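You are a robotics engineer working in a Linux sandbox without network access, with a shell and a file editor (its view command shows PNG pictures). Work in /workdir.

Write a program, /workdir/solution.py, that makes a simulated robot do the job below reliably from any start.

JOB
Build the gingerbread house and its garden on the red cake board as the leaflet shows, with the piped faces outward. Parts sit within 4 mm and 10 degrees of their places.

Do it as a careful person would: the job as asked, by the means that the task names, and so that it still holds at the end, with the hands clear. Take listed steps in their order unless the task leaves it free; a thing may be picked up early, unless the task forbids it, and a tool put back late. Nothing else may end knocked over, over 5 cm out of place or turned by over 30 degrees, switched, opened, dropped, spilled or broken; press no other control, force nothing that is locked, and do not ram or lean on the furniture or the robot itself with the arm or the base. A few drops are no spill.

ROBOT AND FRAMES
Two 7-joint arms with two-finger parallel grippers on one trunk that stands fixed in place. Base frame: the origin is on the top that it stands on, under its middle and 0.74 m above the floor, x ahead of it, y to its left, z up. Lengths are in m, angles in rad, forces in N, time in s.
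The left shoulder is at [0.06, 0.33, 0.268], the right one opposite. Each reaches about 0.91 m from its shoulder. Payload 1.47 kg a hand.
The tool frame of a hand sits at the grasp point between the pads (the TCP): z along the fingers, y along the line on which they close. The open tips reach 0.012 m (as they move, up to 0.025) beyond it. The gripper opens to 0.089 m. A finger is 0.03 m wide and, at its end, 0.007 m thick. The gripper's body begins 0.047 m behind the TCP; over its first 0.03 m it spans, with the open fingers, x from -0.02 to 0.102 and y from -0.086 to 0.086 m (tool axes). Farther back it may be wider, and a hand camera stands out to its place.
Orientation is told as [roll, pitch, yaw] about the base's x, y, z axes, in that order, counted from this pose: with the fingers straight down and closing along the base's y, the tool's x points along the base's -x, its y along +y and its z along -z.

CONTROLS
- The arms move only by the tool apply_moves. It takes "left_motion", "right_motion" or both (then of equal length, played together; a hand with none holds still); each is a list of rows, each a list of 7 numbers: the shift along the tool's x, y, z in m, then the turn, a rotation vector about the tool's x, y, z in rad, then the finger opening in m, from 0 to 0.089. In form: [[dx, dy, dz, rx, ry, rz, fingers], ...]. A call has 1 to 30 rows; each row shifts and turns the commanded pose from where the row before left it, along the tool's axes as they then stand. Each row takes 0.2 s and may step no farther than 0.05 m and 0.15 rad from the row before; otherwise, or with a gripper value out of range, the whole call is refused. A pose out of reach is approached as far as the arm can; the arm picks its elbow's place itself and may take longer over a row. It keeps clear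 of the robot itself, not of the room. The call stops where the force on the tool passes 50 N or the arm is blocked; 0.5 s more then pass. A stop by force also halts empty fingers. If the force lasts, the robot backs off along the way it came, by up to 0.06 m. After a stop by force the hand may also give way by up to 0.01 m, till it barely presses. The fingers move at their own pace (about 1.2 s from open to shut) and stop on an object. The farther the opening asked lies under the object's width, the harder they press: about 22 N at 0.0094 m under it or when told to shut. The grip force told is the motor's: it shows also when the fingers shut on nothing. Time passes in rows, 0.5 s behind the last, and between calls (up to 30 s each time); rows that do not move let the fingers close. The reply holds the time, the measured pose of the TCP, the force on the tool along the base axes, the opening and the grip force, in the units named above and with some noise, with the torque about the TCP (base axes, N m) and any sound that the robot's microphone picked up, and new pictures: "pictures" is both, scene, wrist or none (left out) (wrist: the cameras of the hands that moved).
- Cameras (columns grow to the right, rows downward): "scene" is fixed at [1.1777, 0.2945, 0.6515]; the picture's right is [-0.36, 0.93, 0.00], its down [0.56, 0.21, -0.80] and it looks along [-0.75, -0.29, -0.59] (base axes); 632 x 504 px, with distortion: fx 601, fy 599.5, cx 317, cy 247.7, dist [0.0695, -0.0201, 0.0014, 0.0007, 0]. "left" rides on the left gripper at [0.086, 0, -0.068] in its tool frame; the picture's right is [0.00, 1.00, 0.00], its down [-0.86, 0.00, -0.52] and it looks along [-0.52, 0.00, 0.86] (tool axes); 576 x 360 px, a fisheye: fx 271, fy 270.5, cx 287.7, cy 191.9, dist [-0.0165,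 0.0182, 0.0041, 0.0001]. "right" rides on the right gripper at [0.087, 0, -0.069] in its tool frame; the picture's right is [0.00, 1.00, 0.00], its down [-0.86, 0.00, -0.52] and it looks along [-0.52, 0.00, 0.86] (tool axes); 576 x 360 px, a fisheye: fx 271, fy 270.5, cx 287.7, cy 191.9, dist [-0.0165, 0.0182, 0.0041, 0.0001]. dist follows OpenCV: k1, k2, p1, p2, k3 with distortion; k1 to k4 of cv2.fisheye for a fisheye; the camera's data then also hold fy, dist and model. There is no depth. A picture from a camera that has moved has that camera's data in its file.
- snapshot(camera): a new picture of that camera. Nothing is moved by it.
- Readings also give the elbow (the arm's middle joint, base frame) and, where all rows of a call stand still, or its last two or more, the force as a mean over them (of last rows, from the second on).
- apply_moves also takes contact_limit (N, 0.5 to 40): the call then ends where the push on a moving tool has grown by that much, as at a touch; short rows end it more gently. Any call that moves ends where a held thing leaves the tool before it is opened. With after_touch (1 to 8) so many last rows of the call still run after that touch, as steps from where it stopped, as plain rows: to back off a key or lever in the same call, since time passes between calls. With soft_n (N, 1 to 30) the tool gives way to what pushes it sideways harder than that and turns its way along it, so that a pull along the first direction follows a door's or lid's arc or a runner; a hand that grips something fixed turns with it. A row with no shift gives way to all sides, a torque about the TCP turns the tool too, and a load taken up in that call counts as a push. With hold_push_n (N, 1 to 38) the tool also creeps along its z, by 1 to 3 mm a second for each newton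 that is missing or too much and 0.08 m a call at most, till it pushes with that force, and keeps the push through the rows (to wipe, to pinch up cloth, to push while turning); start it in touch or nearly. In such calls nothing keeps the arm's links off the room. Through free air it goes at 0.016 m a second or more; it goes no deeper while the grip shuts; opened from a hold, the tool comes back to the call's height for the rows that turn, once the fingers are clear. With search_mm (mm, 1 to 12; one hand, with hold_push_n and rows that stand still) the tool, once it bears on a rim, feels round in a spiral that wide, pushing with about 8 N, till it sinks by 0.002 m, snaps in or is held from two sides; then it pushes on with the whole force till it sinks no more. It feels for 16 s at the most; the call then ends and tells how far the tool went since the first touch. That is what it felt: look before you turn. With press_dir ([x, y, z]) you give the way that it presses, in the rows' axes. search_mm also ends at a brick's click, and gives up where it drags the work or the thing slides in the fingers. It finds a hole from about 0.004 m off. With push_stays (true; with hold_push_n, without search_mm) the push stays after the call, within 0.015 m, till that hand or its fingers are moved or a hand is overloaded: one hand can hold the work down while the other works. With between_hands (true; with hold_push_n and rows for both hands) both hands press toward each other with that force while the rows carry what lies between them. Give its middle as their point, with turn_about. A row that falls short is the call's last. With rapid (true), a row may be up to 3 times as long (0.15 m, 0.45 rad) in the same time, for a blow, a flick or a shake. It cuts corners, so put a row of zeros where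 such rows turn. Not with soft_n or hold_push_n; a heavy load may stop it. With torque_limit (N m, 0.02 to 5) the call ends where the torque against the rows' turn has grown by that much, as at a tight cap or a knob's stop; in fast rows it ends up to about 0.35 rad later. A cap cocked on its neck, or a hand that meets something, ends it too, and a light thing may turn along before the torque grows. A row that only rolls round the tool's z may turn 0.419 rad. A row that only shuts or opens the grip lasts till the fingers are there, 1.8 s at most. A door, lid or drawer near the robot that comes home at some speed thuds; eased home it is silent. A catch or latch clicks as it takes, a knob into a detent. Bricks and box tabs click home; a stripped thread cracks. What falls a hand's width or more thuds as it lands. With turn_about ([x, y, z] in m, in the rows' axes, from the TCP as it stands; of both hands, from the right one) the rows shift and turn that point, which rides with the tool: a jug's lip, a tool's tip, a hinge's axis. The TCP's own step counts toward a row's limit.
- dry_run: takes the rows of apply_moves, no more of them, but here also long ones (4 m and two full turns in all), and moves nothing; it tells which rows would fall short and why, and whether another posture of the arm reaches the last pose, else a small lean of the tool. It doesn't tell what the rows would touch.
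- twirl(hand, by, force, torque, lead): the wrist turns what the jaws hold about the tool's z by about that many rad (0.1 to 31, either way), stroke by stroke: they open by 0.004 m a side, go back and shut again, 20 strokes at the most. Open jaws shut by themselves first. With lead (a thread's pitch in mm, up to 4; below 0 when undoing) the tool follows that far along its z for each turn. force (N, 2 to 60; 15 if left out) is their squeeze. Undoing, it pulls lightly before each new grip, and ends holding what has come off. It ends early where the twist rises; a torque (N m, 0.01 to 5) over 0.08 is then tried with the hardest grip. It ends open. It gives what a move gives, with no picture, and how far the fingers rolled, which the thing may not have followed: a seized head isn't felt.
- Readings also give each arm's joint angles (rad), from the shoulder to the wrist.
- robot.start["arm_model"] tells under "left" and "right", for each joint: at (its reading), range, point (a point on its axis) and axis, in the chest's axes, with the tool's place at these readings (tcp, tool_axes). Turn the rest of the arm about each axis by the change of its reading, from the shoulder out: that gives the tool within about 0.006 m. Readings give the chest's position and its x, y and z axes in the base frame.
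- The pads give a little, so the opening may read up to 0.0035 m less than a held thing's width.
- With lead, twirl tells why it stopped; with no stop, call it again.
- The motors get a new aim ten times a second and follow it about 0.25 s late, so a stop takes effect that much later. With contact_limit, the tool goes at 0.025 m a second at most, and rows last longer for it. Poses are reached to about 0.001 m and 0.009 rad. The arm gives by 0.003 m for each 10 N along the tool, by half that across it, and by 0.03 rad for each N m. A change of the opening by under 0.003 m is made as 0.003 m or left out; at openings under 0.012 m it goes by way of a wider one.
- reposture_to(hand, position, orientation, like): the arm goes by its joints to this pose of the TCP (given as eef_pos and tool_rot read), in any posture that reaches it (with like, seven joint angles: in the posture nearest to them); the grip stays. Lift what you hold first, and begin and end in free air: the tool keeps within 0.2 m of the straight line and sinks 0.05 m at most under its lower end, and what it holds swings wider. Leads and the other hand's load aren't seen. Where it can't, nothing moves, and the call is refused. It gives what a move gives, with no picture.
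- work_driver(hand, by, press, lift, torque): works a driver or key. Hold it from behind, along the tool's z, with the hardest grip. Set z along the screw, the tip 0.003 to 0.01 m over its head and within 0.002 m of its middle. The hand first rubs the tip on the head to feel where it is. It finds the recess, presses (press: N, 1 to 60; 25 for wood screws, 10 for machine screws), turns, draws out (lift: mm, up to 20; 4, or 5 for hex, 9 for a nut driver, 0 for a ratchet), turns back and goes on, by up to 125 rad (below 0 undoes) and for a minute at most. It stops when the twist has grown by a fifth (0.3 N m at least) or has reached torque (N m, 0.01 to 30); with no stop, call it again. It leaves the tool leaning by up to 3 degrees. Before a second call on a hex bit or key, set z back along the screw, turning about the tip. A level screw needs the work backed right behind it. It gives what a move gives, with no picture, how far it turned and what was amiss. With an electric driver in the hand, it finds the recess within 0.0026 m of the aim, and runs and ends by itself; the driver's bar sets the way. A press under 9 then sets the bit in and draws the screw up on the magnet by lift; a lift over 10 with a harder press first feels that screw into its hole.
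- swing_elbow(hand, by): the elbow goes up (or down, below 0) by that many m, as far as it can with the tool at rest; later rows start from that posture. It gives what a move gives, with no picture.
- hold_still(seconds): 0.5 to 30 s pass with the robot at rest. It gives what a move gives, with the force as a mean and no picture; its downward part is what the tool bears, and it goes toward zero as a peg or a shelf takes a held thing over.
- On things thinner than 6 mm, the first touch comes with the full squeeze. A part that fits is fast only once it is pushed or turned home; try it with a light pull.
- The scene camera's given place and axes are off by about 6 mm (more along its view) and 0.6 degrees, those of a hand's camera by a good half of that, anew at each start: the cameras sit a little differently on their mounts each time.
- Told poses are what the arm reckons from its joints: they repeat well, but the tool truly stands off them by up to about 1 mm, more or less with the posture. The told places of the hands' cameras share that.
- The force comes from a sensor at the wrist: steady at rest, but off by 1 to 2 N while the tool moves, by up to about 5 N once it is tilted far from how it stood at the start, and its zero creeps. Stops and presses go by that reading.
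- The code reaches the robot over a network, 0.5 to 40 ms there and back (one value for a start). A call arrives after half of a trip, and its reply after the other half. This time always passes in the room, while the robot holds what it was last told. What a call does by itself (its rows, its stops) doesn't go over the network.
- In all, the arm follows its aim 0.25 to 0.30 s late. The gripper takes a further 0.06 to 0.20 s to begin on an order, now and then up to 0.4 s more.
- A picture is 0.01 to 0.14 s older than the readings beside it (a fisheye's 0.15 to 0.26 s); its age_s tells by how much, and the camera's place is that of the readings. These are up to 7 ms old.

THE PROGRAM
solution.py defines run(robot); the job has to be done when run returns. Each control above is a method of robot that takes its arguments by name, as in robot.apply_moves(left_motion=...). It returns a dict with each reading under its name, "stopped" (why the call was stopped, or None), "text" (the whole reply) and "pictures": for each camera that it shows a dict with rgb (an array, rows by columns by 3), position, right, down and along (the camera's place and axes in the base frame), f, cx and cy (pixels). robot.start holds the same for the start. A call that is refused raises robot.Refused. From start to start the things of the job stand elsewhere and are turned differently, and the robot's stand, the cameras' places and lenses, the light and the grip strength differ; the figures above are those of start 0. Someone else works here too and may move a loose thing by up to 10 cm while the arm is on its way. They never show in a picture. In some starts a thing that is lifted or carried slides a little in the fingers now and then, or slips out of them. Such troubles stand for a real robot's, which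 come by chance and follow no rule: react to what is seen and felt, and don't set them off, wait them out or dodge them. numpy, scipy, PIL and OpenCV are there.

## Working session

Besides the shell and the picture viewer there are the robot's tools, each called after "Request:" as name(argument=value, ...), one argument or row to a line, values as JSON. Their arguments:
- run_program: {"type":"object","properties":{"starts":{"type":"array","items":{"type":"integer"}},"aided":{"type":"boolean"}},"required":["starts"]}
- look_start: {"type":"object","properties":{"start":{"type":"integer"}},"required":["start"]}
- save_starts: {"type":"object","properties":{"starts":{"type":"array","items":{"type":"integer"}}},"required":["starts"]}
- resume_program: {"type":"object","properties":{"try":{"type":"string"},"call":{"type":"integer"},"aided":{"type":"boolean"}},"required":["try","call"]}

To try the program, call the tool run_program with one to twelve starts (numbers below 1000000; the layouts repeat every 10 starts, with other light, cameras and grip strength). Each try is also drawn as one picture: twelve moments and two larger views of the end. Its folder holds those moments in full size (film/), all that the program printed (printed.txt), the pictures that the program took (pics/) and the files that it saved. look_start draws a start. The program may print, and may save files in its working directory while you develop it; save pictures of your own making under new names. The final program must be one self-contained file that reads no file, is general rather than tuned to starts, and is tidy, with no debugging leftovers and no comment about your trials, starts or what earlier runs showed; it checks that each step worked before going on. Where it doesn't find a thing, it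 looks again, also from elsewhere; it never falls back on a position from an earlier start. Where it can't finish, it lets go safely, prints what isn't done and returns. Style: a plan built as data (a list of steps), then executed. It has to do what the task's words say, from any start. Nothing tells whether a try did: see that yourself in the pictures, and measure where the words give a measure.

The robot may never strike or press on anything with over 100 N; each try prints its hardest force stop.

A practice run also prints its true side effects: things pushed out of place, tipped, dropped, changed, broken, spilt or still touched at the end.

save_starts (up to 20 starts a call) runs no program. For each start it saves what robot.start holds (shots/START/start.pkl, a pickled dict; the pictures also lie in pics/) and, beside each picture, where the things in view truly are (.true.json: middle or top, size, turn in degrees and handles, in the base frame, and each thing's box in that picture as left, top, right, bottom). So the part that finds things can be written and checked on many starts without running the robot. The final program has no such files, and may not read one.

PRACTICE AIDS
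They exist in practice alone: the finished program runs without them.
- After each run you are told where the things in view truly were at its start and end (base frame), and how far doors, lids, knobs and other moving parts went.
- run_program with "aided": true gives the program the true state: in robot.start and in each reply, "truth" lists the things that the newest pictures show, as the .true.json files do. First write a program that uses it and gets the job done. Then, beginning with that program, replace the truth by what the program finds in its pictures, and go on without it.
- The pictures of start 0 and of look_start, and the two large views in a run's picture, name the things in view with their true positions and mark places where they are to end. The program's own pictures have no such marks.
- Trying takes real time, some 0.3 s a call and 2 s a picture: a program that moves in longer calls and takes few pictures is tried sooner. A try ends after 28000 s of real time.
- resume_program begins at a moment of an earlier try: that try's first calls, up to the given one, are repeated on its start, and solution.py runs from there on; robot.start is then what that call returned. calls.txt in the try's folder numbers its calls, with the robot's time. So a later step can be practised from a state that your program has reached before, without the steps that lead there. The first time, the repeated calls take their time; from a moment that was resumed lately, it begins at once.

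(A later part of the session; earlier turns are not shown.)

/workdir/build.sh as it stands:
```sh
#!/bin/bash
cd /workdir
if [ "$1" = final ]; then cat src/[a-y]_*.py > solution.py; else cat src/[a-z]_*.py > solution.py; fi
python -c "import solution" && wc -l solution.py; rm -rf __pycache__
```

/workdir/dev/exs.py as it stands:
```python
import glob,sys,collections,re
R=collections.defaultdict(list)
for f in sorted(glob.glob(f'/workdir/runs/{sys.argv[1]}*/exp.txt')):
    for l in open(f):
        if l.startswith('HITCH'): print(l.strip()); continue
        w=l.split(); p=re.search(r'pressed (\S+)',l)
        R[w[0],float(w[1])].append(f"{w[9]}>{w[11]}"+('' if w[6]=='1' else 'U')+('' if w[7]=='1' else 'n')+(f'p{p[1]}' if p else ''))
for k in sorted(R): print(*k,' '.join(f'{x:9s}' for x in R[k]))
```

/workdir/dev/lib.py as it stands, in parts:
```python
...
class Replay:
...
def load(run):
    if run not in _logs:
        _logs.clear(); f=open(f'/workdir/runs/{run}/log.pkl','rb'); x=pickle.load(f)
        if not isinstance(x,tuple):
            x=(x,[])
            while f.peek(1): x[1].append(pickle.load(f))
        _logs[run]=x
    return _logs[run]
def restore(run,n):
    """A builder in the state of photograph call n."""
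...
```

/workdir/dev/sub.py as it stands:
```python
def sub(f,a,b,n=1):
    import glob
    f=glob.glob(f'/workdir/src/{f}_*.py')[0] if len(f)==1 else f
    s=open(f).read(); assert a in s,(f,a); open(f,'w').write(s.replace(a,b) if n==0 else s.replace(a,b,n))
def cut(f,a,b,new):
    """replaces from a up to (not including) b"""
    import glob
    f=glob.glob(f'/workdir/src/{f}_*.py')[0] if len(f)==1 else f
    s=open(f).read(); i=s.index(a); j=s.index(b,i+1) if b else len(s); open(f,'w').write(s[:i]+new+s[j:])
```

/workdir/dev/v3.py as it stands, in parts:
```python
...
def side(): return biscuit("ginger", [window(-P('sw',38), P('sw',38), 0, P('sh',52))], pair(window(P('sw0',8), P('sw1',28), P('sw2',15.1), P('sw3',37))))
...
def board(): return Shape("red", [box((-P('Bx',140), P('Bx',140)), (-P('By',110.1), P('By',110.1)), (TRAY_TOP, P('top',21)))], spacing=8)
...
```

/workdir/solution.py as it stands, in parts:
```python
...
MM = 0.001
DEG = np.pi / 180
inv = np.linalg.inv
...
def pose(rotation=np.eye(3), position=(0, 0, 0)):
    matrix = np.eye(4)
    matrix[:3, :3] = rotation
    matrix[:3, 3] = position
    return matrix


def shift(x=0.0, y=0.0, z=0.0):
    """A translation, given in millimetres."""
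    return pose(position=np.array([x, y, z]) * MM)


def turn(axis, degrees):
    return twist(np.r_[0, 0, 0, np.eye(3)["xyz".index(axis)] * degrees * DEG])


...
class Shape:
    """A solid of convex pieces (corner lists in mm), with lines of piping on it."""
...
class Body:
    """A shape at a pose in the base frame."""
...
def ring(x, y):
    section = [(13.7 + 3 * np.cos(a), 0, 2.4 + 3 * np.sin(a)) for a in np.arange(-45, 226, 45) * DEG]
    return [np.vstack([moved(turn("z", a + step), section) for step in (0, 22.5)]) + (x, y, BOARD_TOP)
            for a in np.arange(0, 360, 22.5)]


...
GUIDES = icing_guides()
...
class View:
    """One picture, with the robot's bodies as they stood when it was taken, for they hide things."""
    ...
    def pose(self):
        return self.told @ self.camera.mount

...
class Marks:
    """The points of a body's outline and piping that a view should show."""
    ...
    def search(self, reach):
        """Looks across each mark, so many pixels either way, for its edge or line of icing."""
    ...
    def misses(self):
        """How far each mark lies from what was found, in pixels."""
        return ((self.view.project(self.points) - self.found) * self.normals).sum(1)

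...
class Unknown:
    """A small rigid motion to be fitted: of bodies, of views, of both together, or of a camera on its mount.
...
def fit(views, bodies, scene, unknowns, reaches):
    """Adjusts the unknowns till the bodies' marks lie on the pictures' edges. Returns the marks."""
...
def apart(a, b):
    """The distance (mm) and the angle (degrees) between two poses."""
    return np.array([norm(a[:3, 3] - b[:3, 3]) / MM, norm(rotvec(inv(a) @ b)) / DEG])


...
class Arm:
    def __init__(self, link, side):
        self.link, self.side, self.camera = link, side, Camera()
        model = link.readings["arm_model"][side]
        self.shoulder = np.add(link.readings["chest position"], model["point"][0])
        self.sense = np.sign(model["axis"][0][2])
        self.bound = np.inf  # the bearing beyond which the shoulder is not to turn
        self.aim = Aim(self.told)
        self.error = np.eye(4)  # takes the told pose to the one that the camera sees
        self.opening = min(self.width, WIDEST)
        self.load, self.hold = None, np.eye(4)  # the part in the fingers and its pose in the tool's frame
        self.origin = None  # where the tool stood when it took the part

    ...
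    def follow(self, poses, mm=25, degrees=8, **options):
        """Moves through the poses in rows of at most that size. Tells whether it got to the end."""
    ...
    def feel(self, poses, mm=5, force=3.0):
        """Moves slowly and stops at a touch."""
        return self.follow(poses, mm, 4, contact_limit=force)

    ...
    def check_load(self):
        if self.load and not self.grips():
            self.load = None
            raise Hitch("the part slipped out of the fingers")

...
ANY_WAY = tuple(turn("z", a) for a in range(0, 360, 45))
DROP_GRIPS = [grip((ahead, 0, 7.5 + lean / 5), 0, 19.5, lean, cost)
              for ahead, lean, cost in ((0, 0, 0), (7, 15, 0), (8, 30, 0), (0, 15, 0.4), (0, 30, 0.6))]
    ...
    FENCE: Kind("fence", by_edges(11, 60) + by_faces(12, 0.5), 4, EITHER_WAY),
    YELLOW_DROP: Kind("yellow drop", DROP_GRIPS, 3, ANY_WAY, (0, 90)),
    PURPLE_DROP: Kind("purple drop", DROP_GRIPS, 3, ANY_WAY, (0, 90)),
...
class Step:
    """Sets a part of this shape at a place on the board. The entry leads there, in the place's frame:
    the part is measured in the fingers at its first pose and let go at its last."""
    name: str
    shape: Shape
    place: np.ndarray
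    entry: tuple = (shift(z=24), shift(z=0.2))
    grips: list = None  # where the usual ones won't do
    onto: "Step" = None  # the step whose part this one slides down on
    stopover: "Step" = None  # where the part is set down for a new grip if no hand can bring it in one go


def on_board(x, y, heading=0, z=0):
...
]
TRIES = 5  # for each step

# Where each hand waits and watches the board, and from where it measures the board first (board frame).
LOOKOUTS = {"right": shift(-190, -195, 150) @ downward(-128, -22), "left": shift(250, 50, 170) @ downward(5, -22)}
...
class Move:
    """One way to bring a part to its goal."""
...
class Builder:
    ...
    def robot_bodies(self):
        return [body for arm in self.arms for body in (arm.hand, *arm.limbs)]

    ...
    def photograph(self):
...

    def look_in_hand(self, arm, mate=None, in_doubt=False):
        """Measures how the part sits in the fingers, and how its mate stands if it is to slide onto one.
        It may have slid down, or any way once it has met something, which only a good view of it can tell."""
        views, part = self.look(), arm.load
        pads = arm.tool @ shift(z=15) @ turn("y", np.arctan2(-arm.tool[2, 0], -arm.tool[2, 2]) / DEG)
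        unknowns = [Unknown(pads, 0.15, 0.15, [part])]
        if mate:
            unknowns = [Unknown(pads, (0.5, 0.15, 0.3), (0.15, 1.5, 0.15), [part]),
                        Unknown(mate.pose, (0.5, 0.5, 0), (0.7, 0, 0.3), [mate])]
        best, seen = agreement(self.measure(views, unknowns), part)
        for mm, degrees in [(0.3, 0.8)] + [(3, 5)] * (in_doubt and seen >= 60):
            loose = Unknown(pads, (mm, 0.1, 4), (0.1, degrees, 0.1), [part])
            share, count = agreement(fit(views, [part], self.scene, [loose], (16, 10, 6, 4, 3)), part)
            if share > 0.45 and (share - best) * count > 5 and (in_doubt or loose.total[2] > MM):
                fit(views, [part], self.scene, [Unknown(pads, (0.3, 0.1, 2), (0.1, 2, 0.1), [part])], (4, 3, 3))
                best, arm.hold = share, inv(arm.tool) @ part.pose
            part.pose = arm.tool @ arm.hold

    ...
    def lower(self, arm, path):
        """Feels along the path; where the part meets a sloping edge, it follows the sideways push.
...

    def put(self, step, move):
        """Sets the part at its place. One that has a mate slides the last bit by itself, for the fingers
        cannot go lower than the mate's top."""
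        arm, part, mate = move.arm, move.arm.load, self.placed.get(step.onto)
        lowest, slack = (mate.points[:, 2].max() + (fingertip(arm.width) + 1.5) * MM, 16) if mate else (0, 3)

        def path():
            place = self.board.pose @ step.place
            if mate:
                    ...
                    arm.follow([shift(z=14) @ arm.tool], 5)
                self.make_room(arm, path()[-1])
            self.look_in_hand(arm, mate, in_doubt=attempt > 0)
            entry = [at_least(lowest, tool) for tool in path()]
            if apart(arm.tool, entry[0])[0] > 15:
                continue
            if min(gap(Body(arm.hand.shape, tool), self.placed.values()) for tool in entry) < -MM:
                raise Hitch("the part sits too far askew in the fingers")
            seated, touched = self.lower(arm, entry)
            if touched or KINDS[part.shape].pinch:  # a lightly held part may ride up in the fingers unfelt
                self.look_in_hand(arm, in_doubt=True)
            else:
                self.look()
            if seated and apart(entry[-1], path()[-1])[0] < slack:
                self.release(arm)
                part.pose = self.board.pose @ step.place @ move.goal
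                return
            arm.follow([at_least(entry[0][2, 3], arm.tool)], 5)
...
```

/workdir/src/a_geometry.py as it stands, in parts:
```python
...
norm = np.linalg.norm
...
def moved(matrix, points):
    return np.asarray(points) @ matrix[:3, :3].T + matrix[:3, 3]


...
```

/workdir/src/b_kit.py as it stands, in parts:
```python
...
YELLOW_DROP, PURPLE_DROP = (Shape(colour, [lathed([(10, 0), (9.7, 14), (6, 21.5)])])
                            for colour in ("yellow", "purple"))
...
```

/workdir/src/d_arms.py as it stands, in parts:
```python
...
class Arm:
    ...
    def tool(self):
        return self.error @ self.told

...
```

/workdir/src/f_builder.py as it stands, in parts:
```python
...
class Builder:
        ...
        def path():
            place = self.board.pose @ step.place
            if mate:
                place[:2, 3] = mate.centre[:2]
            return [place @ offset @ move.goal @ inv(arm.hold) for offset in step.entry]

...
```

```bash
cd /workdir && python - <<'EOF'
import glob,re
ok=[];bad=[];free=[]
for f in glob.glob('runs/040*/exp.txt'):
    for l in open(f):
        w=l.split(); t=l.split(' | ')[-1] if ' | ' in l else l.split('| ')[-1]
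        m=re.findall(r'(T?)\((\S+) (\S+)\|(\S+) (\S+)\)',l)
        if m[0][0]=='T': (bad if int(w[11])>5 else ok).append((float(m[0][2]),float(m[0][1]),float(m[1][4]) if len(m)>1 else None))
        else: free.append((float(m[0][1]),float(m[0][2]),float(m[0][4]),int(w[11])))
print('ok',sorted(ok)); print('bad',[x[:2] for x in sorted(bad)]); import numpy as np; F=np.array(free); print(len(F),F.min(0),F.max(0),F.mean(0))
EOF
cd dev && cat > t.py <<'EOF'
# bias of the drop's measured place along the camera's horizontal direction
from lib import *
import lib
cases=[]
for d in sorted(glob.glob('/workdir/runs/038*')+glob.glob('/workdir/runs/034*')):
    run=os.path.basename(d)
    try: start,log=load(run)
    except Exception: continue
    for n,(c,a,r) in enumerate(log,1):
        st=a.get('state')
        if not st or 'look_at' not in st['by']: continue
        b=restore(run,n); arm=min(b.arms,key=lambda x:x.tool[2,3]); k=min(range(18),key=lambda k:norm((b.parts[k].centre-moved(arm.tool,(0,0,.05)))))
        if b.parts[k].shape in (YELLOW_DROP,PURPLE_DROP): cases.append((run,n,k,arm.side,({**start,'pictures':0},a,r)))
pickle.dump(cases,open('/tmp/drops.pkl','wb')); print(len(cases))
EOF
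python t.py
```

```text
ok [(-0.2, -0.2, None), (-0.2, 1.4, None), (-0.2, 1.7, None), (0.0, 1.3, None), (0.0, 1.5, None), (-0.0, 1.6, None), (-0.0, 1.6, None), (0.1, -0.6, None), (0.1, 1.3, None), (0.1, 1.6, None), (0.2, -0.8, None), (0.2, -0.6, None), (0.2, -0.6, None), (0.2, 0.8, None), (0.2, 1.1, None), (0.2, 1.1, None), (0.2, 1.3, None), (0.2, 1.3, None), (0.2, 1.6, None), (0.2, 1.7, None), (0.3, -0.7, None), (0.3, 1.4, None), (0.3, 1.5, None), (0.3, 1.5, None), (0.4, 0.5, None), (0.4, 1.7, None), (2.2, 0.9, 0.0), (2.6, -0.6, 2.7), (2.8, -0.2, 3.4), (2.8, 1.4, 1.2), (2.8, 1.6, 0.2), (2.9, -0.5, 0.2), (3.0, -0.5, 0.2), (3.0, -0.3, 3.5), (3.1, 1.4, -0.1), (3.1, 1.4, 0.9), (3.3, 0.9, -0.2), (3.3, 1.3, 0.3), (3.3, 1.7, 0.6), (3.4, -0.7, 0.3), (3.4, -0.5, 3.1), (3.5, -1.1, 0.1), (3.6, -1.3, 1.3), (3.6, -0.7, 4.0), (3.7, 1.3, -0.3), (3.8, -0.9, 0.1), (4.0, -1.7, 3.7), (4.0, -0.8, 1.9), (4.1, -0.9, 2.6), (4.4, -1.3, -0.3), (4.4, -0.9, 4.4), (4.5, -2.0, 2.1), (4.5, -1.8, 2.8), (4.5, -1.2, 2.7), (4.6, -1.5, 3.2), (4.7, -2.0, 4.3), (4.8, -1.4, 4.5)]
bad [(3.4, -1.1), (3.4, 2.1), (3.5, -1.7), (3.6, -1.8), (3.6, -1.5), (3.8, -1.8), (3.8, -1.3), (3.8, -1.3), (3.8, 2.2), (3.8, 2.3), (3.9, -1.4), (3.9, 2.7), (4.0, -2.4), (4.0, -2.0), (4.1, -2.5), (4.1, -2.2), (4.1, -2.1), (4.1, -1.4), (4.2, -2.4), (4.2, -1.8), (4.2, 2.4), (4.3, -2.6), (4.3, -2.3), (4.3, -1.9), (4.3, -1.0), (4.4, -2.6), (4.4, -2.0), (4.4, -1.8), (4.5, -2.4), (4.5, -2.2), (4.5, -1.9), (4.5, -1.3), (4.5, -1.0), (4.6, -2.4), (4.6, -2.1), (4.6, -2.0), (4.7, -2.4), (4.7, -2.2), (4.7, -2.0), (4.7, -1.3), (4.9, -2.8), (6.3, -2.2)]
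45 [-0.8 -0.5 -0.3  0. ] [2.1 0.5 2.4 0. ] [0.94       0.02       0.63111111 0.        ]
99
```

```bash
cd /workdir && tail -3 solution.py && cd dev && cat > t.py <<'EOF'
# (1) ring centres and radius against the other guides, from close hand views; (2) residuals of the drop's outline
from lib import *
import lib, collections
rings=[(s*27,y) for s in (-1,1) for y in (-48.2,-88.2)]
RS=Shape('white',ring(0,0),spacing=3)
REST=Shape('white',[p/MM for p in GUIDES.pieces if len(p)==12],spacing=5)
out=collections.defaultdict(list); res=collections.defaultdict(list)
for d in sorted(glob.glob('/workdir/runs/038*')):
    run=os.path.basename(d); start,log=load(run)
    ph=[n for n,(c,a,r) in enumerate(log,1) if 'state' in a]
    b=restore(run,ph[3]); views=[]
    for c,a,r in log[:ph[2]]:
        if a.get('pictures')=='wrist':
            bb=Builder(Replay({**start,**r},r))
            for arm in b.arms:
                if arm.side in r['pictures']: views.append(View(r['pictures'][arm.side],arm.camera,bb.robot_bodies()))
    rb=[Body(RS,b.board.pose@shift(*p)) for p in rings]; rest=Body(REST,b.board.pose)
    scene=[x for x in b.scene if x is not b.guides]+rb+[rest]
    U=[Unknown(x.pose,(2,2,0),0,[x]) for x in rb]+[Unknown(v.pose,0.4,0.05,views=[v]) for v in views]
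    fit(views,[b.board,rest,*rb],scene,U,(4,3,3))
    for p,u in zip(rings,U): out[p].append(u.total[:2]/MM)
    for n in ph:
        st=log[n-1][1]['state']
        if 'look_in_hand' not in st['by']: continue
        b=restore(run,n); arm=[x for x in b.arms if x.load][0]; part=arm.load
        if part.shape not in (YELLOW_DROP,PURPLE_DROP) or part.pose[2,3]<0.04: continue
        v=b.photograph()[b.arms.index(arm)]; m=Marks(v,part,b.scene); m.search(4)
        e=-m.misses()*norm(part.centre-v.pose[:3,3])/v.focal[0]/MM; z=m.lines[:,0,2]/MM; ok=m.strength>.2
        y=np.abs(moved(inv(arm.tool),m.points)[:,1])/MM
        for name,sel in (('top',(z>21)&(y<4)),('bottom',(z<.5)&(y<6)),('shoulder',(z>13)&(z<21)),('side',(z>1)&(z<13))):
            if (sel&ok).any(): res[part.shape.colour,name].append(np.median(e[sel&ok]))
for p,v in out.items(): print(p,np.mean(v,0),np.std(v,0))
for k,v in sorted(res.items()): print(k,len(v),'outward mm %.2f +- %.2f'%(np.mean(v),np.std(v)))
EOF
python t.py
```

```text
        print(hitch)
    undone = [step.name for step in PLAN if step not in builder.placed]
    print("Not done: " + ", ".join(undone) if undone else "The house and its garden are built.")
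(-27, -48.2) [-0.04 -0.37] [0.08 0.06]
(-27, -88.2) [-0.05 -0.39] [0.09 0.07]
(27, -48.2) [ 0.11 -0.35] [0.08 0.07]
(27, -88.2) [ 0.07 -0.36] [0.08 0.08]
('purple', 'bottom') 17 outward mm -0.23 +- 0.29
('purple', 'shoulder') 24 outward mm 0.16 +- 0.37
('purple', 'side') 16 outward mm 0.19 +- 0.45
('purple', 'top') 18 outward mm -0.51 +- 0.31
('yellow', 'bottom') 24 outward mm -0.12 +- 0.32
('yellow', 'shoulder') 24 outward mm -0.09 +- 0.32
('yellow', 'side') 20 outward mm -0.02 +- 0.42
('yellow', 'top') 21 outward mm -0.38 +- 0.37
```

```bash
cd /workdir/dev && cat > ed.py <<'EOF'
from sub import *
sub('e','DROP_GRIPS, 3, ANY_WAY','DROP_GRIPS, 5, ANY_WAY',0)
sub('e','''in one go
''','''in one go
    in_ring: bool = False  # whether the place is a ring of icing
''')
for a in ('-27, -48.2','(27, -48.2','-27, -88.2','(27, -88.2'): sub('e',a+')),',a+'), in_ring=True),')
sub('e','''TRIES = 5  # for each step
''','''TRIES = 5  # for each step
PROBES = [(0, 0), (-1.2, 0), (1.2, 0), (0, -1.2), (0, 1.2), (-2.4, 0), (2.4, 0)]  # mm round a ring's middle
''')
sub('f','''    def put(self, step, move):''','''    def probe(self, arm, middle):
        """Feels down into a ring, and tells whether the part got in. Pressed on the rim it would tilt and wedge,
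        so after a touch it is lifted and tried a little to each side."""
        heading = turn("z", np.arctan2(middle[1, 0], middle[0, 0]) / DEG)
        for x, y in PROBES:
            end = shift(*moved(heading, (x, y, 0))) @ middle
            arm.feel([shift(z=9) @ end, end], 3)
            arm.check_load()
            if apart(arm.tool, end)[0] < 2.5:
                return True
        return False

    def put(self, step, move):''')
sub('f','''            seated, touched = self.lower(arm, entry)
''','''            seated, touched = (self.probe(arm, entry[-1]), False) if step.in_ring else self.lower(arm, entry)
''')
EOF
python ed.py && python - <<'EOF'
s=open('exp_drop.txt').read()
s=s.replace("kind.squeeze = dict(B=6, C=9.5).get(name, 3)","g = DROP_GRIPS[dict(L=2).get(name, 0)]; move = Move(arm, g, turn('z', dict(L=-30).get(name, -90)) @ g.tool, np.eye(4)); D = turn('z', dict(Y=90, L=60).get(name, 0))")
s=s.replace("ring_ @ shift(y=o) @ e","ring_ @ shift(*moved(D, (0, o, 0))) @ e")
s=s.replace("seated, touched = b.lower(arm, path(off))","seated = b.probe(arm, path(off)[1]); touched = len(calls)")
s=s.replace("            kind.squeeze = 3\n","            g = DROP_GRIPS[0]; move = Move(arm, g, turn('z', -90) @ g.tool, np.eye(4)); arm.follow([shift(z=40) @ b.board.pose @ ring_ @ move.pick])\n")
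s=s.replace("STRATEGIES, OFFSETS = 'ABCE', (-2.2, -1.5, -0.9, 0.9, 1.5, 2.2)","STRATEGIES, OFFSETS = 'XYL', (-2.6, -2.0, -1.4, -0.8, 0.8, 1.4, 2.0, 2.6)")
open('exp_drop2.txt','w').write(s)
s=open('exs.py').read().replace("""('' if w[7]=='1' else 'n')""","f'({w[7]})'"); open('exs.py','w').write(s)
EOF
cd .. && ./build.sh final && awk 'length>120' solution.py; grep -n "in_ring" solution.py; cat dev/exp_drop2.txt >> solution.py
```

```text
1475 solution.py
965:    in_ring: bool = False  # whether the place is a ring of icing
998:    Step("back left drop", YELLOW_DROP, on_board(-27, -48.2), in_ring=True),
999:    Step("back right drop", PURPLE_DROP, on_board(27, -48.2), in_ring=True),
1000:    Step("front left drop", PURPLE_DROP, on_board(-27, -88.2), in_ring=True),
1001:    Step("front right drop", YELLOW_DROP, on_board(27, -88.2), in_ring=True),
1357:            seated, touched = (self.probe(arm, entry[-1]), False) if step.in_ring else self.lower(arm, entry)
```

Request:
run_program(
  starts=[211,200,202,208],
  aided=true,
)

```text
start 211: the program ran to its end; ended at 982 s after 696 calls; force stops 0; side effects: none; picture: runs/041_start211/film.png
truly, at the start (base frame, m): red cake board middle [0.417, 0.03, 0.02], turned 44.0 degrees; gingerbread gable middle [0.175, -0.056, 0.058], turned 44.0 degrees; gingerbread gable middle [0.515, 0.268, 0.058], turned 44.0 degrees; gingerbread roof panel middle [0.219, -0.103, 0.043], turned 44.0 degrees; gingerbread roof panel middle [0.56, 0.221, 0.043], turned 44.0 degrees; gingerbread side panel middle [0.286, -0.13, 0.036], turned 44.0 degrees; gingerbread side panel middle [0.583, 0.153, 0.036], turned 44.0 degrees; chocolate door middle [0.143, -0.176, 0.033], turned 44.0 degrees; forked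 tree biscuit middle [0.213, -0.199, 0.043], turned 44.0 degrees; pointed tree biscuit middle [0.266, -0.239, 0.052], turned 44.0 degrees; gingerbread fence middle [0.334, -0.173, 0.026], turned 44.0 degrees; forked tree biscuit middle [0.655, 0.222, 0.043], turned 44.0 degrees; pointed tree biscuit middle [0.693, 0.168, 0.052], turned 44.0 degrees; gingerbread fence middle [0.624, 0.103, 0.026], turned 44.0 degrees; wafer roll middle [0.531, -0.09, 0.019], turned -46.0 degrees; yellow fruit drop middle [0.386, -0.213, 0.021], turned 44.0 degrees
truly, at the end (base frame, m): red cake board middle [0.417, 0.029, 0.02], turned 43.0 degrees; gingerbread gable middle [0.175, -0.056, 0.058], turned 44.0 degrees; gingerbread gable middle [0.515, 0.268, 0.058], turned 44.0 degrees; gingerbread roof panel middle [0.219, -0.103, 0.043], turned 44.0 degrees; gingerbread roof panel middle [0.56, 0.221, 0.043], turned 44.0 degrees; gingerbread side panel middle [0.286, -0.13, 0.036], turned 44.0 degrees; gingerbread side panel middle [0.583, 0.153, 0.036], turned 44.0 degrees; chocolate door middle [0.143, -0.176, 0.033], turned 44.0 degrees; forked tree biscuit middle [0.213, -0.199, 0.043], turned 44.0 degrees; pointed tree biscuit middle [0.266, -0.239, 0.052], turned 44.0 degrees; gingerbread fence middle [0.334, -0.173, 0.026], turned 44.0 degrees; forked tree biscuit middle [0.655, 0.222, 0.043], turned 44.0 degrees; pointed tree biscuit middle [0.693, 0.168, 0.052], turned 44.0 degrees; gingerbread fence middle [0.624, 0.103, 0.026], turned 44.0 degrees; wafer roll middle [0.531, -0.09, 0.019], turned -46.0 degrees; yellow fruit drop middle [0.463, -0.02, 0.033], turned 34.0 degrees
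[0.02, 0.02, 0.022]

start 200: the program ran to its end; ended at 966 s after 673 calls; force stops 0; side effects: none; picture: runs/041_start200/film.png
truly, at the start (base frame, m): red cake board middle [0.458, 0.094, 0.02], turned 45.0 degrees; gingerbread gable middle [0.217, 0.004, 0.058], turned 45.0 degrees; gingerbread gable middle [0.552, 0.334, 0.058], turned 45.0 degrees; gingerbread roof panel middle [0.262, -0.042, 0.043], turned 45.0 degrees; gingerbread roof panel middle [0.597, 0.288, 0.043], turned 45.0 degrees; gingerbread side panel middle [0.329, -0.067, 0.036], turned 45.0 degrees; gingerbread side panel middle [0.621, 0.22, 0.036], turned 45.0 degrees; chocolate door middle [0.187, -0.116, 0.033], turned 45.0 degrees; forked tree biscuit middle [0.258, -0.137, 0.043], turned 45.0 degrees; pointed tree biscuit middle [0.311, -0.177, 0.052], turned 45.0 degrees; gingerbread fence middle [0.378, -0.11, 0.026], turned 45.0 degrees; forked tree biscuit middle [0.693, 0.29, 0.043], turned 45.0 degrees; pointed tree biscuit middle [0.731, 0.237, 0.052], turned 45.0 degrees; gingerbread fence middle [0.663, 0.17, 0.026], turned 45.0 degrees; wafer roll middle [0.573, -0.023, 0.019], turned -45.0 degrees; yellow fruit drop middle [0.431, -0.149, 0.021], turned 45.0 degrees
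truly, at the end (base frame, m): red cake board middle [0.458, 0.094, 0.02], turned 45.0 degrees; gingerbread gable middle [0.217, 0.004, 0.058], turned 45.0 degrees; gingerbread gable middle [0.552, 0.334, 0.058], turned 45.0 degrees; gingerbread roof panel middle [0.262, -0.042, 0.043], turned 45.0 degrees; gingerbread roof panel middle [0.597, 0.288, 0.043], turned 45.0 degrees; gingerbread side panel middle [0.329, -0.067, 0.036], turned 45.0 degrees; gingerbread side panel middle [0.621, 0.22, 0.036], turned 45.0 degrees; chocolate door middle [0.187, -0.116, 0.033], turned 45.0 degrees; forked tree biscuit middle [0.258, -0.137, 0.043], turned 45.0 degrees; pointed tree biscuit middle [0.311, -0.177, 0.052], turned 45.0 degrees; gingerbread fence middle [0.378, -0.11, 0.026], turned 45.0 degrees; forked tree biscuit middle [0.693, 0.29, 0.043], turned 45.0 degrees; pointed tree biscuit middle [0.731, 0.237, 0.052], turned 45.0 degrees; gingerbread fence middle [0.663, 0.17, 0.026], turned 45.0 degrees; wafer roll middle [0.573, -0.023, 0.019], turned -45.0 degrees; yellow fruit drop middle [0.506, 0.046, 0.033], turned 44.0 degrees
[0.02, 0.02, 0.022]

start 202: the program ran to its end; ended at 969 s after 687 calls; force stops 0; side effects: none; picture: runs/041_start202/film.png
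truly, at the start (base frame, m): red cake board middle [0.414, 0.028, 0.02], turned 47.0 degrees; gingerbread gable middle [0.177, -0.073, 0.058], turned 47.0 degrees; gingerbread gable middle [0.498, 0.271, 0.058], turned 47.0 degrees; gingerbread roof panel middle [0.225, -0.117, 0.043], turned 47.0 degrees; gingerbread roof panel middle [0.545, 0.227, 0.043], turned 47.0 degrees; gingerbread side panel middle [0.293, -0.139, 0.036], turned 47.0 degrees; gingerbread side panel middle [0.572, 0.161, 0.036], turned 47.0 degrees; chocolate door middle [0.154, -0.194, 0.033], turned 47.0 degrees; forked tree biscuit middle [0.225, -0.213, 0.043], turned 47.0 degrees; pointed tree biscuit middle [0.279, -0.25, 0.052], turned 47.0 degrees; gingerbread fence middle [0.344, -0.18, 0.026], turned 47.0 degrees; forked tree biscuit middle [0.64, 0.234, 0.043], turned 47.0 degrees; pointed tree biscuit middle [0.681, 0.182, 0.052], turned 47.0 degrees; gingerbread fence middle [0.617, 0.113, 0.026], turned 47.0 degrees; wafer roll middle [0.535, -0.085, 0.019], turned -43.0 degrees; yellow fruit drop middle [0.398, -0.217, 0.021], turned 47.0 degrees
truly, at the end (base frame, m): red cake board middle [0.414, 0.027, 0.02], turned 47.0 degrees; gingerbread gable middle [0.177, -0.073, 0.058], turned 47.0 degrees; gingerbread gable middle [0.498, 0.271, 0.058], turned 47.0 degrees; gingerbread roof panel middle [0.225, -0.117, 0.043], turned 47.0 degrees; gingerbread roof panel middle [0.545, 0.227, 0.043], turned 47.0 degrees; gingerbread side panel middle [0.293, -0.139, 0.036], turned 47.0 degrees; gingerbread side panel middle [0.572, 0.161, 0.036], turned 47.0 degrees; chocolate door middle [0.154, -0.194, 0.033], turned 47.0 degrees; forked tree biscuit middle [0.225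, -0.213, 0.043], turned 47.0 degrees; pointed tree biscuit middle [0.279, -0.25, 0.052], turned 47.0 degrees; gingerbread fence middle [0.344, -0.18, 0.026], turned 47.0 degrees; forked tree biscuit middle [0.64, 0.234, 0.043], turned 47.0 degrees; pointed tree biscuit middle [0.681, 0.182, 0.052], turned 47.0 degrees; gingerbread fence middle [0.617, 0.113, 0.026], turned 47.0 degrees; wafer roll middle [0.535, -0.085, 0.019], turned -43.0 degrees; yellow fruit drop middle [0.465, -0.02, 0.033], turned 58.0 degrees
[0.02, 0.02, 0.022]

start 208: the program ran to its end; ended at 978 s after 694 calls; force stops 0; side effects: none; picture: runs/041_start208/film.png
truly, at the start (base frame, m): red cake board middle [0.437, 0.067, 0.02], turned 46.0 degrees; gingerbread gable middle [0.199, -0.031, 0.058], turned 46.0 degrees; gingerbread gable middle [0.523, 0.309, 0.058], turned 46.0 degrees; gingerbread roof panel middle [0.246, -0.076, 0.043], turned 46.0 degrees; gingerbread roof panel middle [0.57, 0.264, 0.043], turned 46.0 degrees; gingerbread side panel middle [0.314, -0.099, 0.036], turned 46.0 degrees; gingerbread side panel middle [0.597, 0.198, 0.036], turned 46.0 degrees; chocolate door middle [0.174, -0.152, 0.033], turned 46.0 degrees; forked tree biscuit middle [0.245, -0.172, 0.043], turned 46.0 degrees; pointed tree biscuit middle [0.299, -0.209, 0.052], turned 46.0 degrees; gingerbread fence middle [0.365, -0.14, 0.026], turned 46.0 degrees; forked tree biscuit middle [0.666, 0.27, 0.043], turned 46.0 degrees; pointed tree biscuit middle [0.706, 0.218, 0.052], turned 46.0 degrees; gingerbread fence middle [0.64, 0.149, 0.026], turned 46.0 degrees; wafer roll middle [0.557, -0.047, 0.019], turned -44.0 degrees; yellow fruit drop middle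 [0.419, -0.178, 0.021], turned 46.0 degrees
truly, at the end (base frame, m): red cake board middle [0.438, 0.067, 0.02], turned 46.0 degrees; gingerbread gable middle [0.199, -0.031, 0.058], turned 46.0 degrees; gingerbread gable middle [0.523, 0.309, 0.058], turned 46.0 degrees; gingerbread roof panel middle [0.246, -0.076, 0.043], turned 46.0 degrees; gingerbread roof panel middle [0.57, 0.264, 0.043], turned 46.0 degrees; gingerbread side panel middle [0.314, -0.099, 0.036], turned 46.0 degrees; gingerbread side panel middle [0.597, 0.198, 0.036], turned 46.0 degrees; chocolate door middle [0.174, -0.152, 0.033], turned 46.0 degrees; forked tree biscuit middle [0.245, -0.172, 0.043], turned 46.0 degrees; pointed tree biscuit middle [0.299, -0.209, 0.052], turned 46.0 degrees; gingerbread fence middle [0.365, -0.14, 0.026], turned 46.0 degrees; forked tree biscuit middle [0.666, 0.27, 0.043], turned 46.0 degrees; pointed tree biscuit middle [0.706, 0.218, 0.052], turned 46.0 degrees; gingerbread fence middle [0.64, 0.149, 0.026], turned 46.0 degrees; wafer roll middle [0.557, -0.047, 0.019], turned -44.0 degrees; yellow fruit drop middle [0.487, 0.02, 0.033], turned 37.0 degrees
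[0.02, 0.02, 0.022]
```

```bash
cd /workdir && ./build.sh final && python dev/exs.py 041; cat runs/041*/exp.txt | awk '$12>5 || $7==0' | sort | cut -c1-260 | head -12
```

```text
1475 solution.py
L -2.6 0>0(6)    1>0(6)    0>0(2)    0>0(6)   
L -2.0 0>0(2)    1>0(6)    1>0(2)    1>0(2)   
L -1.4 0>0(2)    0>0(2)    0>0(2)    1>0(2)   
L -0.8 0>0(1)    0>0(1)    0>0(1)    1>0(2)   
L 0.8 0>0(1)    0>0(1)    0>0(1)    0>0(1)   
L 1.4 0>0(1)    0>0(1)    0>0(1)    0>0(1)   
L 2.0 1>0(3)    4>0(3)    2>0(3)    0>0(1)   
L 2.6 1>0(7)    1>0(3)    7>0(3)    10>15U(7)p0
X -2.6 2>0(6)    1>0(6)    1>25U(7)p25 0>0(2)   
X -2.0 0>0(2)    1>0(2)    3>0(6)    1>0(6)   
X -1.4 0>0(1)    0>0(2)    0>0(2)    1>0(2)   
X -0.8 0>0(1)    0>0(2)    0>0(2)    0>0(1)   
X 0.8 0>0(1)    0>0(1)    0>0(1)    0>0(1)   
X 1.4 0>0(1)    0>0(1)    3>0(3)    1>0(1)   
X 2.0 0>0(1)    2>0(3)    1>0(3)    0>0(1)   
X 2.6 0>0(1)    2>0(3)    1>0(3)    1>0(3)   
Y -2.6 1>19U(7)p19 0>22U(7)p22 1>21U(7)p20 1>19U(7)p19
Y -2.0 1>0(4)    1>21U(7)p21 2>18U(7)p17 0>16U(7)p0
Y -1.4 0>0(4)    0>0(4)    0>0(4)    0>0(4)   
Y -0.8 0>0(1)    0>0(1)    0>0(4)    0>0(1)   
Y 0.8 0>0(1)    0>0(1)    0>0(1)    1>0(2)   
Y 1.4 0>0(1)    0>0(1)    0>0(1)    0>0(1)   
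Y 2.0 0>0(1)    0>0(2)    0>0(1)    1>0(2)   
Y 2.6 0>0(5)    0>0(5)    1>0(5)    2>21U(7)p21
L 2.6 grip 11.7 w 19.1 0 7 held 10 tilt 15 pressed 0 | T(0.8 4.0|0.1 0.3) T(2.3 4.0|-0.1 0.6) T(0.5 3.6|-0.0 0.3) T(0.3 3.9|-0.1 0.8) T(2.6 3.5|-0.1 0.4) T(2.1 3.9|-0.2 0.7) T(0.1 3.0|0.1 0.2)
X -2.6 grip 11.5 w 19.6 0 7 held 1 tilt 25 pressed 25 | T(-2.7 4.6|0.1 -0.2) T(-1.7 4.5|0.5 -0.5) T(-3.4 4.5|-0.0 -0.1) T(-2.7 4.2|-0.2 -0.2) T(-2.2 4.3|-0.1 -0.7) T(-0.3 3.2|0.9 -0.9) T(-5.8 4.6|-0.1 0.3)
Y -2.0 grip 10.5 w 19.6 0 7 held 2 tilt 18 pressed 17 | T(-0.5 4.4|0.3 0.4) T(1.9 4.5|0.3 -0.0) T(-1.1 4.6|-0.1 -0.1) T(-0.2 4.2|0.0 -0.1) T(-0.2 4.4|0.0 0.6) T(2.1 4.3|0.2 0.3) T(-1.6 4.2|-0.1 0.3)
Y -2.0 grip 12.0 w 19.1 0 7 held 0 tilt 16 pressed 0 | T(0.4 4.5|-0.2 0.7) T(0.6 4.4|-0.1 0.5) T(-1.0 4.5|-0.0 0.3) T(0.1 2.7|-0.1 -0.1) T(0.1 4.6|-0.4 0.3) T(2.1 4.4|-0.2 0.5) T(-2.3 4.5|-0.2 -0.0)
Y -2.0 grip 13.5 w 19.2 0 7 held 1 tilt 21 pressed 21 | T(0.4 3.7|0.2 0.3) T(1.1 4.5|0.2 0.5) T(-1.5 4.3|-0.1 0.5) T(0.2 3.2|0.2 0.1) T(0.0 4.2|0.0 0.6) T(1.7 3.8|-0.3 0.1) T(-2.3 4.4|0.1 0.8)
Y -2.6 grip 10.1 w 19.5 0 7 held 1 tilt 19 pressed 19 | T(0.2 4.3|-0.1 0.6) T(1.1 4.2|-0.1 0.5) T(-1.6 4.3|-0.1 0.5) T(0.3 3.4|-0.0 -0.0) T(-0.6 4.2|-0.2 0.6) T(2.1 4.3|-0.1 0.4) T(-2.0 4.0|0.1 0.8)
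Y -2.6 grip 13.0 w 19.2 0 7 held 1 tilt 21 pressed 20 | T(0.1 4.7|-0.2 0.2) T(0.6 4.7|0.0 0.1) T(-0.9 4.6|0.1 0.1) T(0.8 3.9|-0.2 -0.3) T(-0.4 4.6|0.2 0.6) T(2.0 4.5|-0.1 0.5) T(-2.5 4.6|-0.2 0.3)
Y -2.6 grip 13.6 w 19.6 0 7 held 0 tilt 22 pressed 22 | T(-0.0 4.3|0.1 0.8) T(1.0 4.3|0.2 0.7) T(-0.8 4.3|-0.0 0.4) T(-0.1 3.3|0.4 0.6) T(-0.2 4.3|0.4 0.8) T(2.7 4.1|0.1 0.7) T(-2.9 4.2|0.1 0.6)
Y -2.6 grip 14.0 w 19.5 0 7 held 1 tilt 19 pressed 19 | T(-0.7 4.8|-0.1 0.5) T(1.7 4.9|-0.1 0.4) T(-1.7 5.2|0.1 0.5) T(0.4 4.1|0.1 0.4) T(0.2 4.9|-0.0 0.1) T(2.1 4.7|-0.1 0.4) T(-2.5 4.9|0.1 0.5)
Y 2.6 grip 12.3 w 19.1 0 7 held 2 tilt 21 pressed 21 | T(-0.4 4.6|0.1 0.5) T(1.5 4.6|0.0 0.3) T(-1.5 4.4|0.1 0.4) T(0.5 4.4|-0.2 0.4) T(-0.8 4.0|0.3 0.0) T(3.1 4.6|0.1 0.5) T(-2.5 4.3|0.1 0.7)
```

```bash
cd /workdir/dev && cat > ed.py <<'EOF'
from sub import *
sub('e','''PROBES = [(0, 0), (-1.2, 0), (1.2, 0), (0, -1.2), (0, 1.2), (-2.4, 0), (2.4, 0)]  # mm round a ring's middle''',
'''PROBES = [(0, 0)] + [spot for mm in (1.2, 2.4) for spot in ((-mm, 0), (mm, 0), (0, -mm), (0, mm))]  # in a ring''')
EOF
python ed.py && cd .. && ./build.sh final && awk 'length>120' solution.py; tail -3 solution.py
```

```text
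1475 solution.py
        print(hitch)
    undone = [step.name for step in PLAN if step not in builder.placed]
    print("Not done: " + ", ".join(undone) if undone else "The house and its garden are built.")
```

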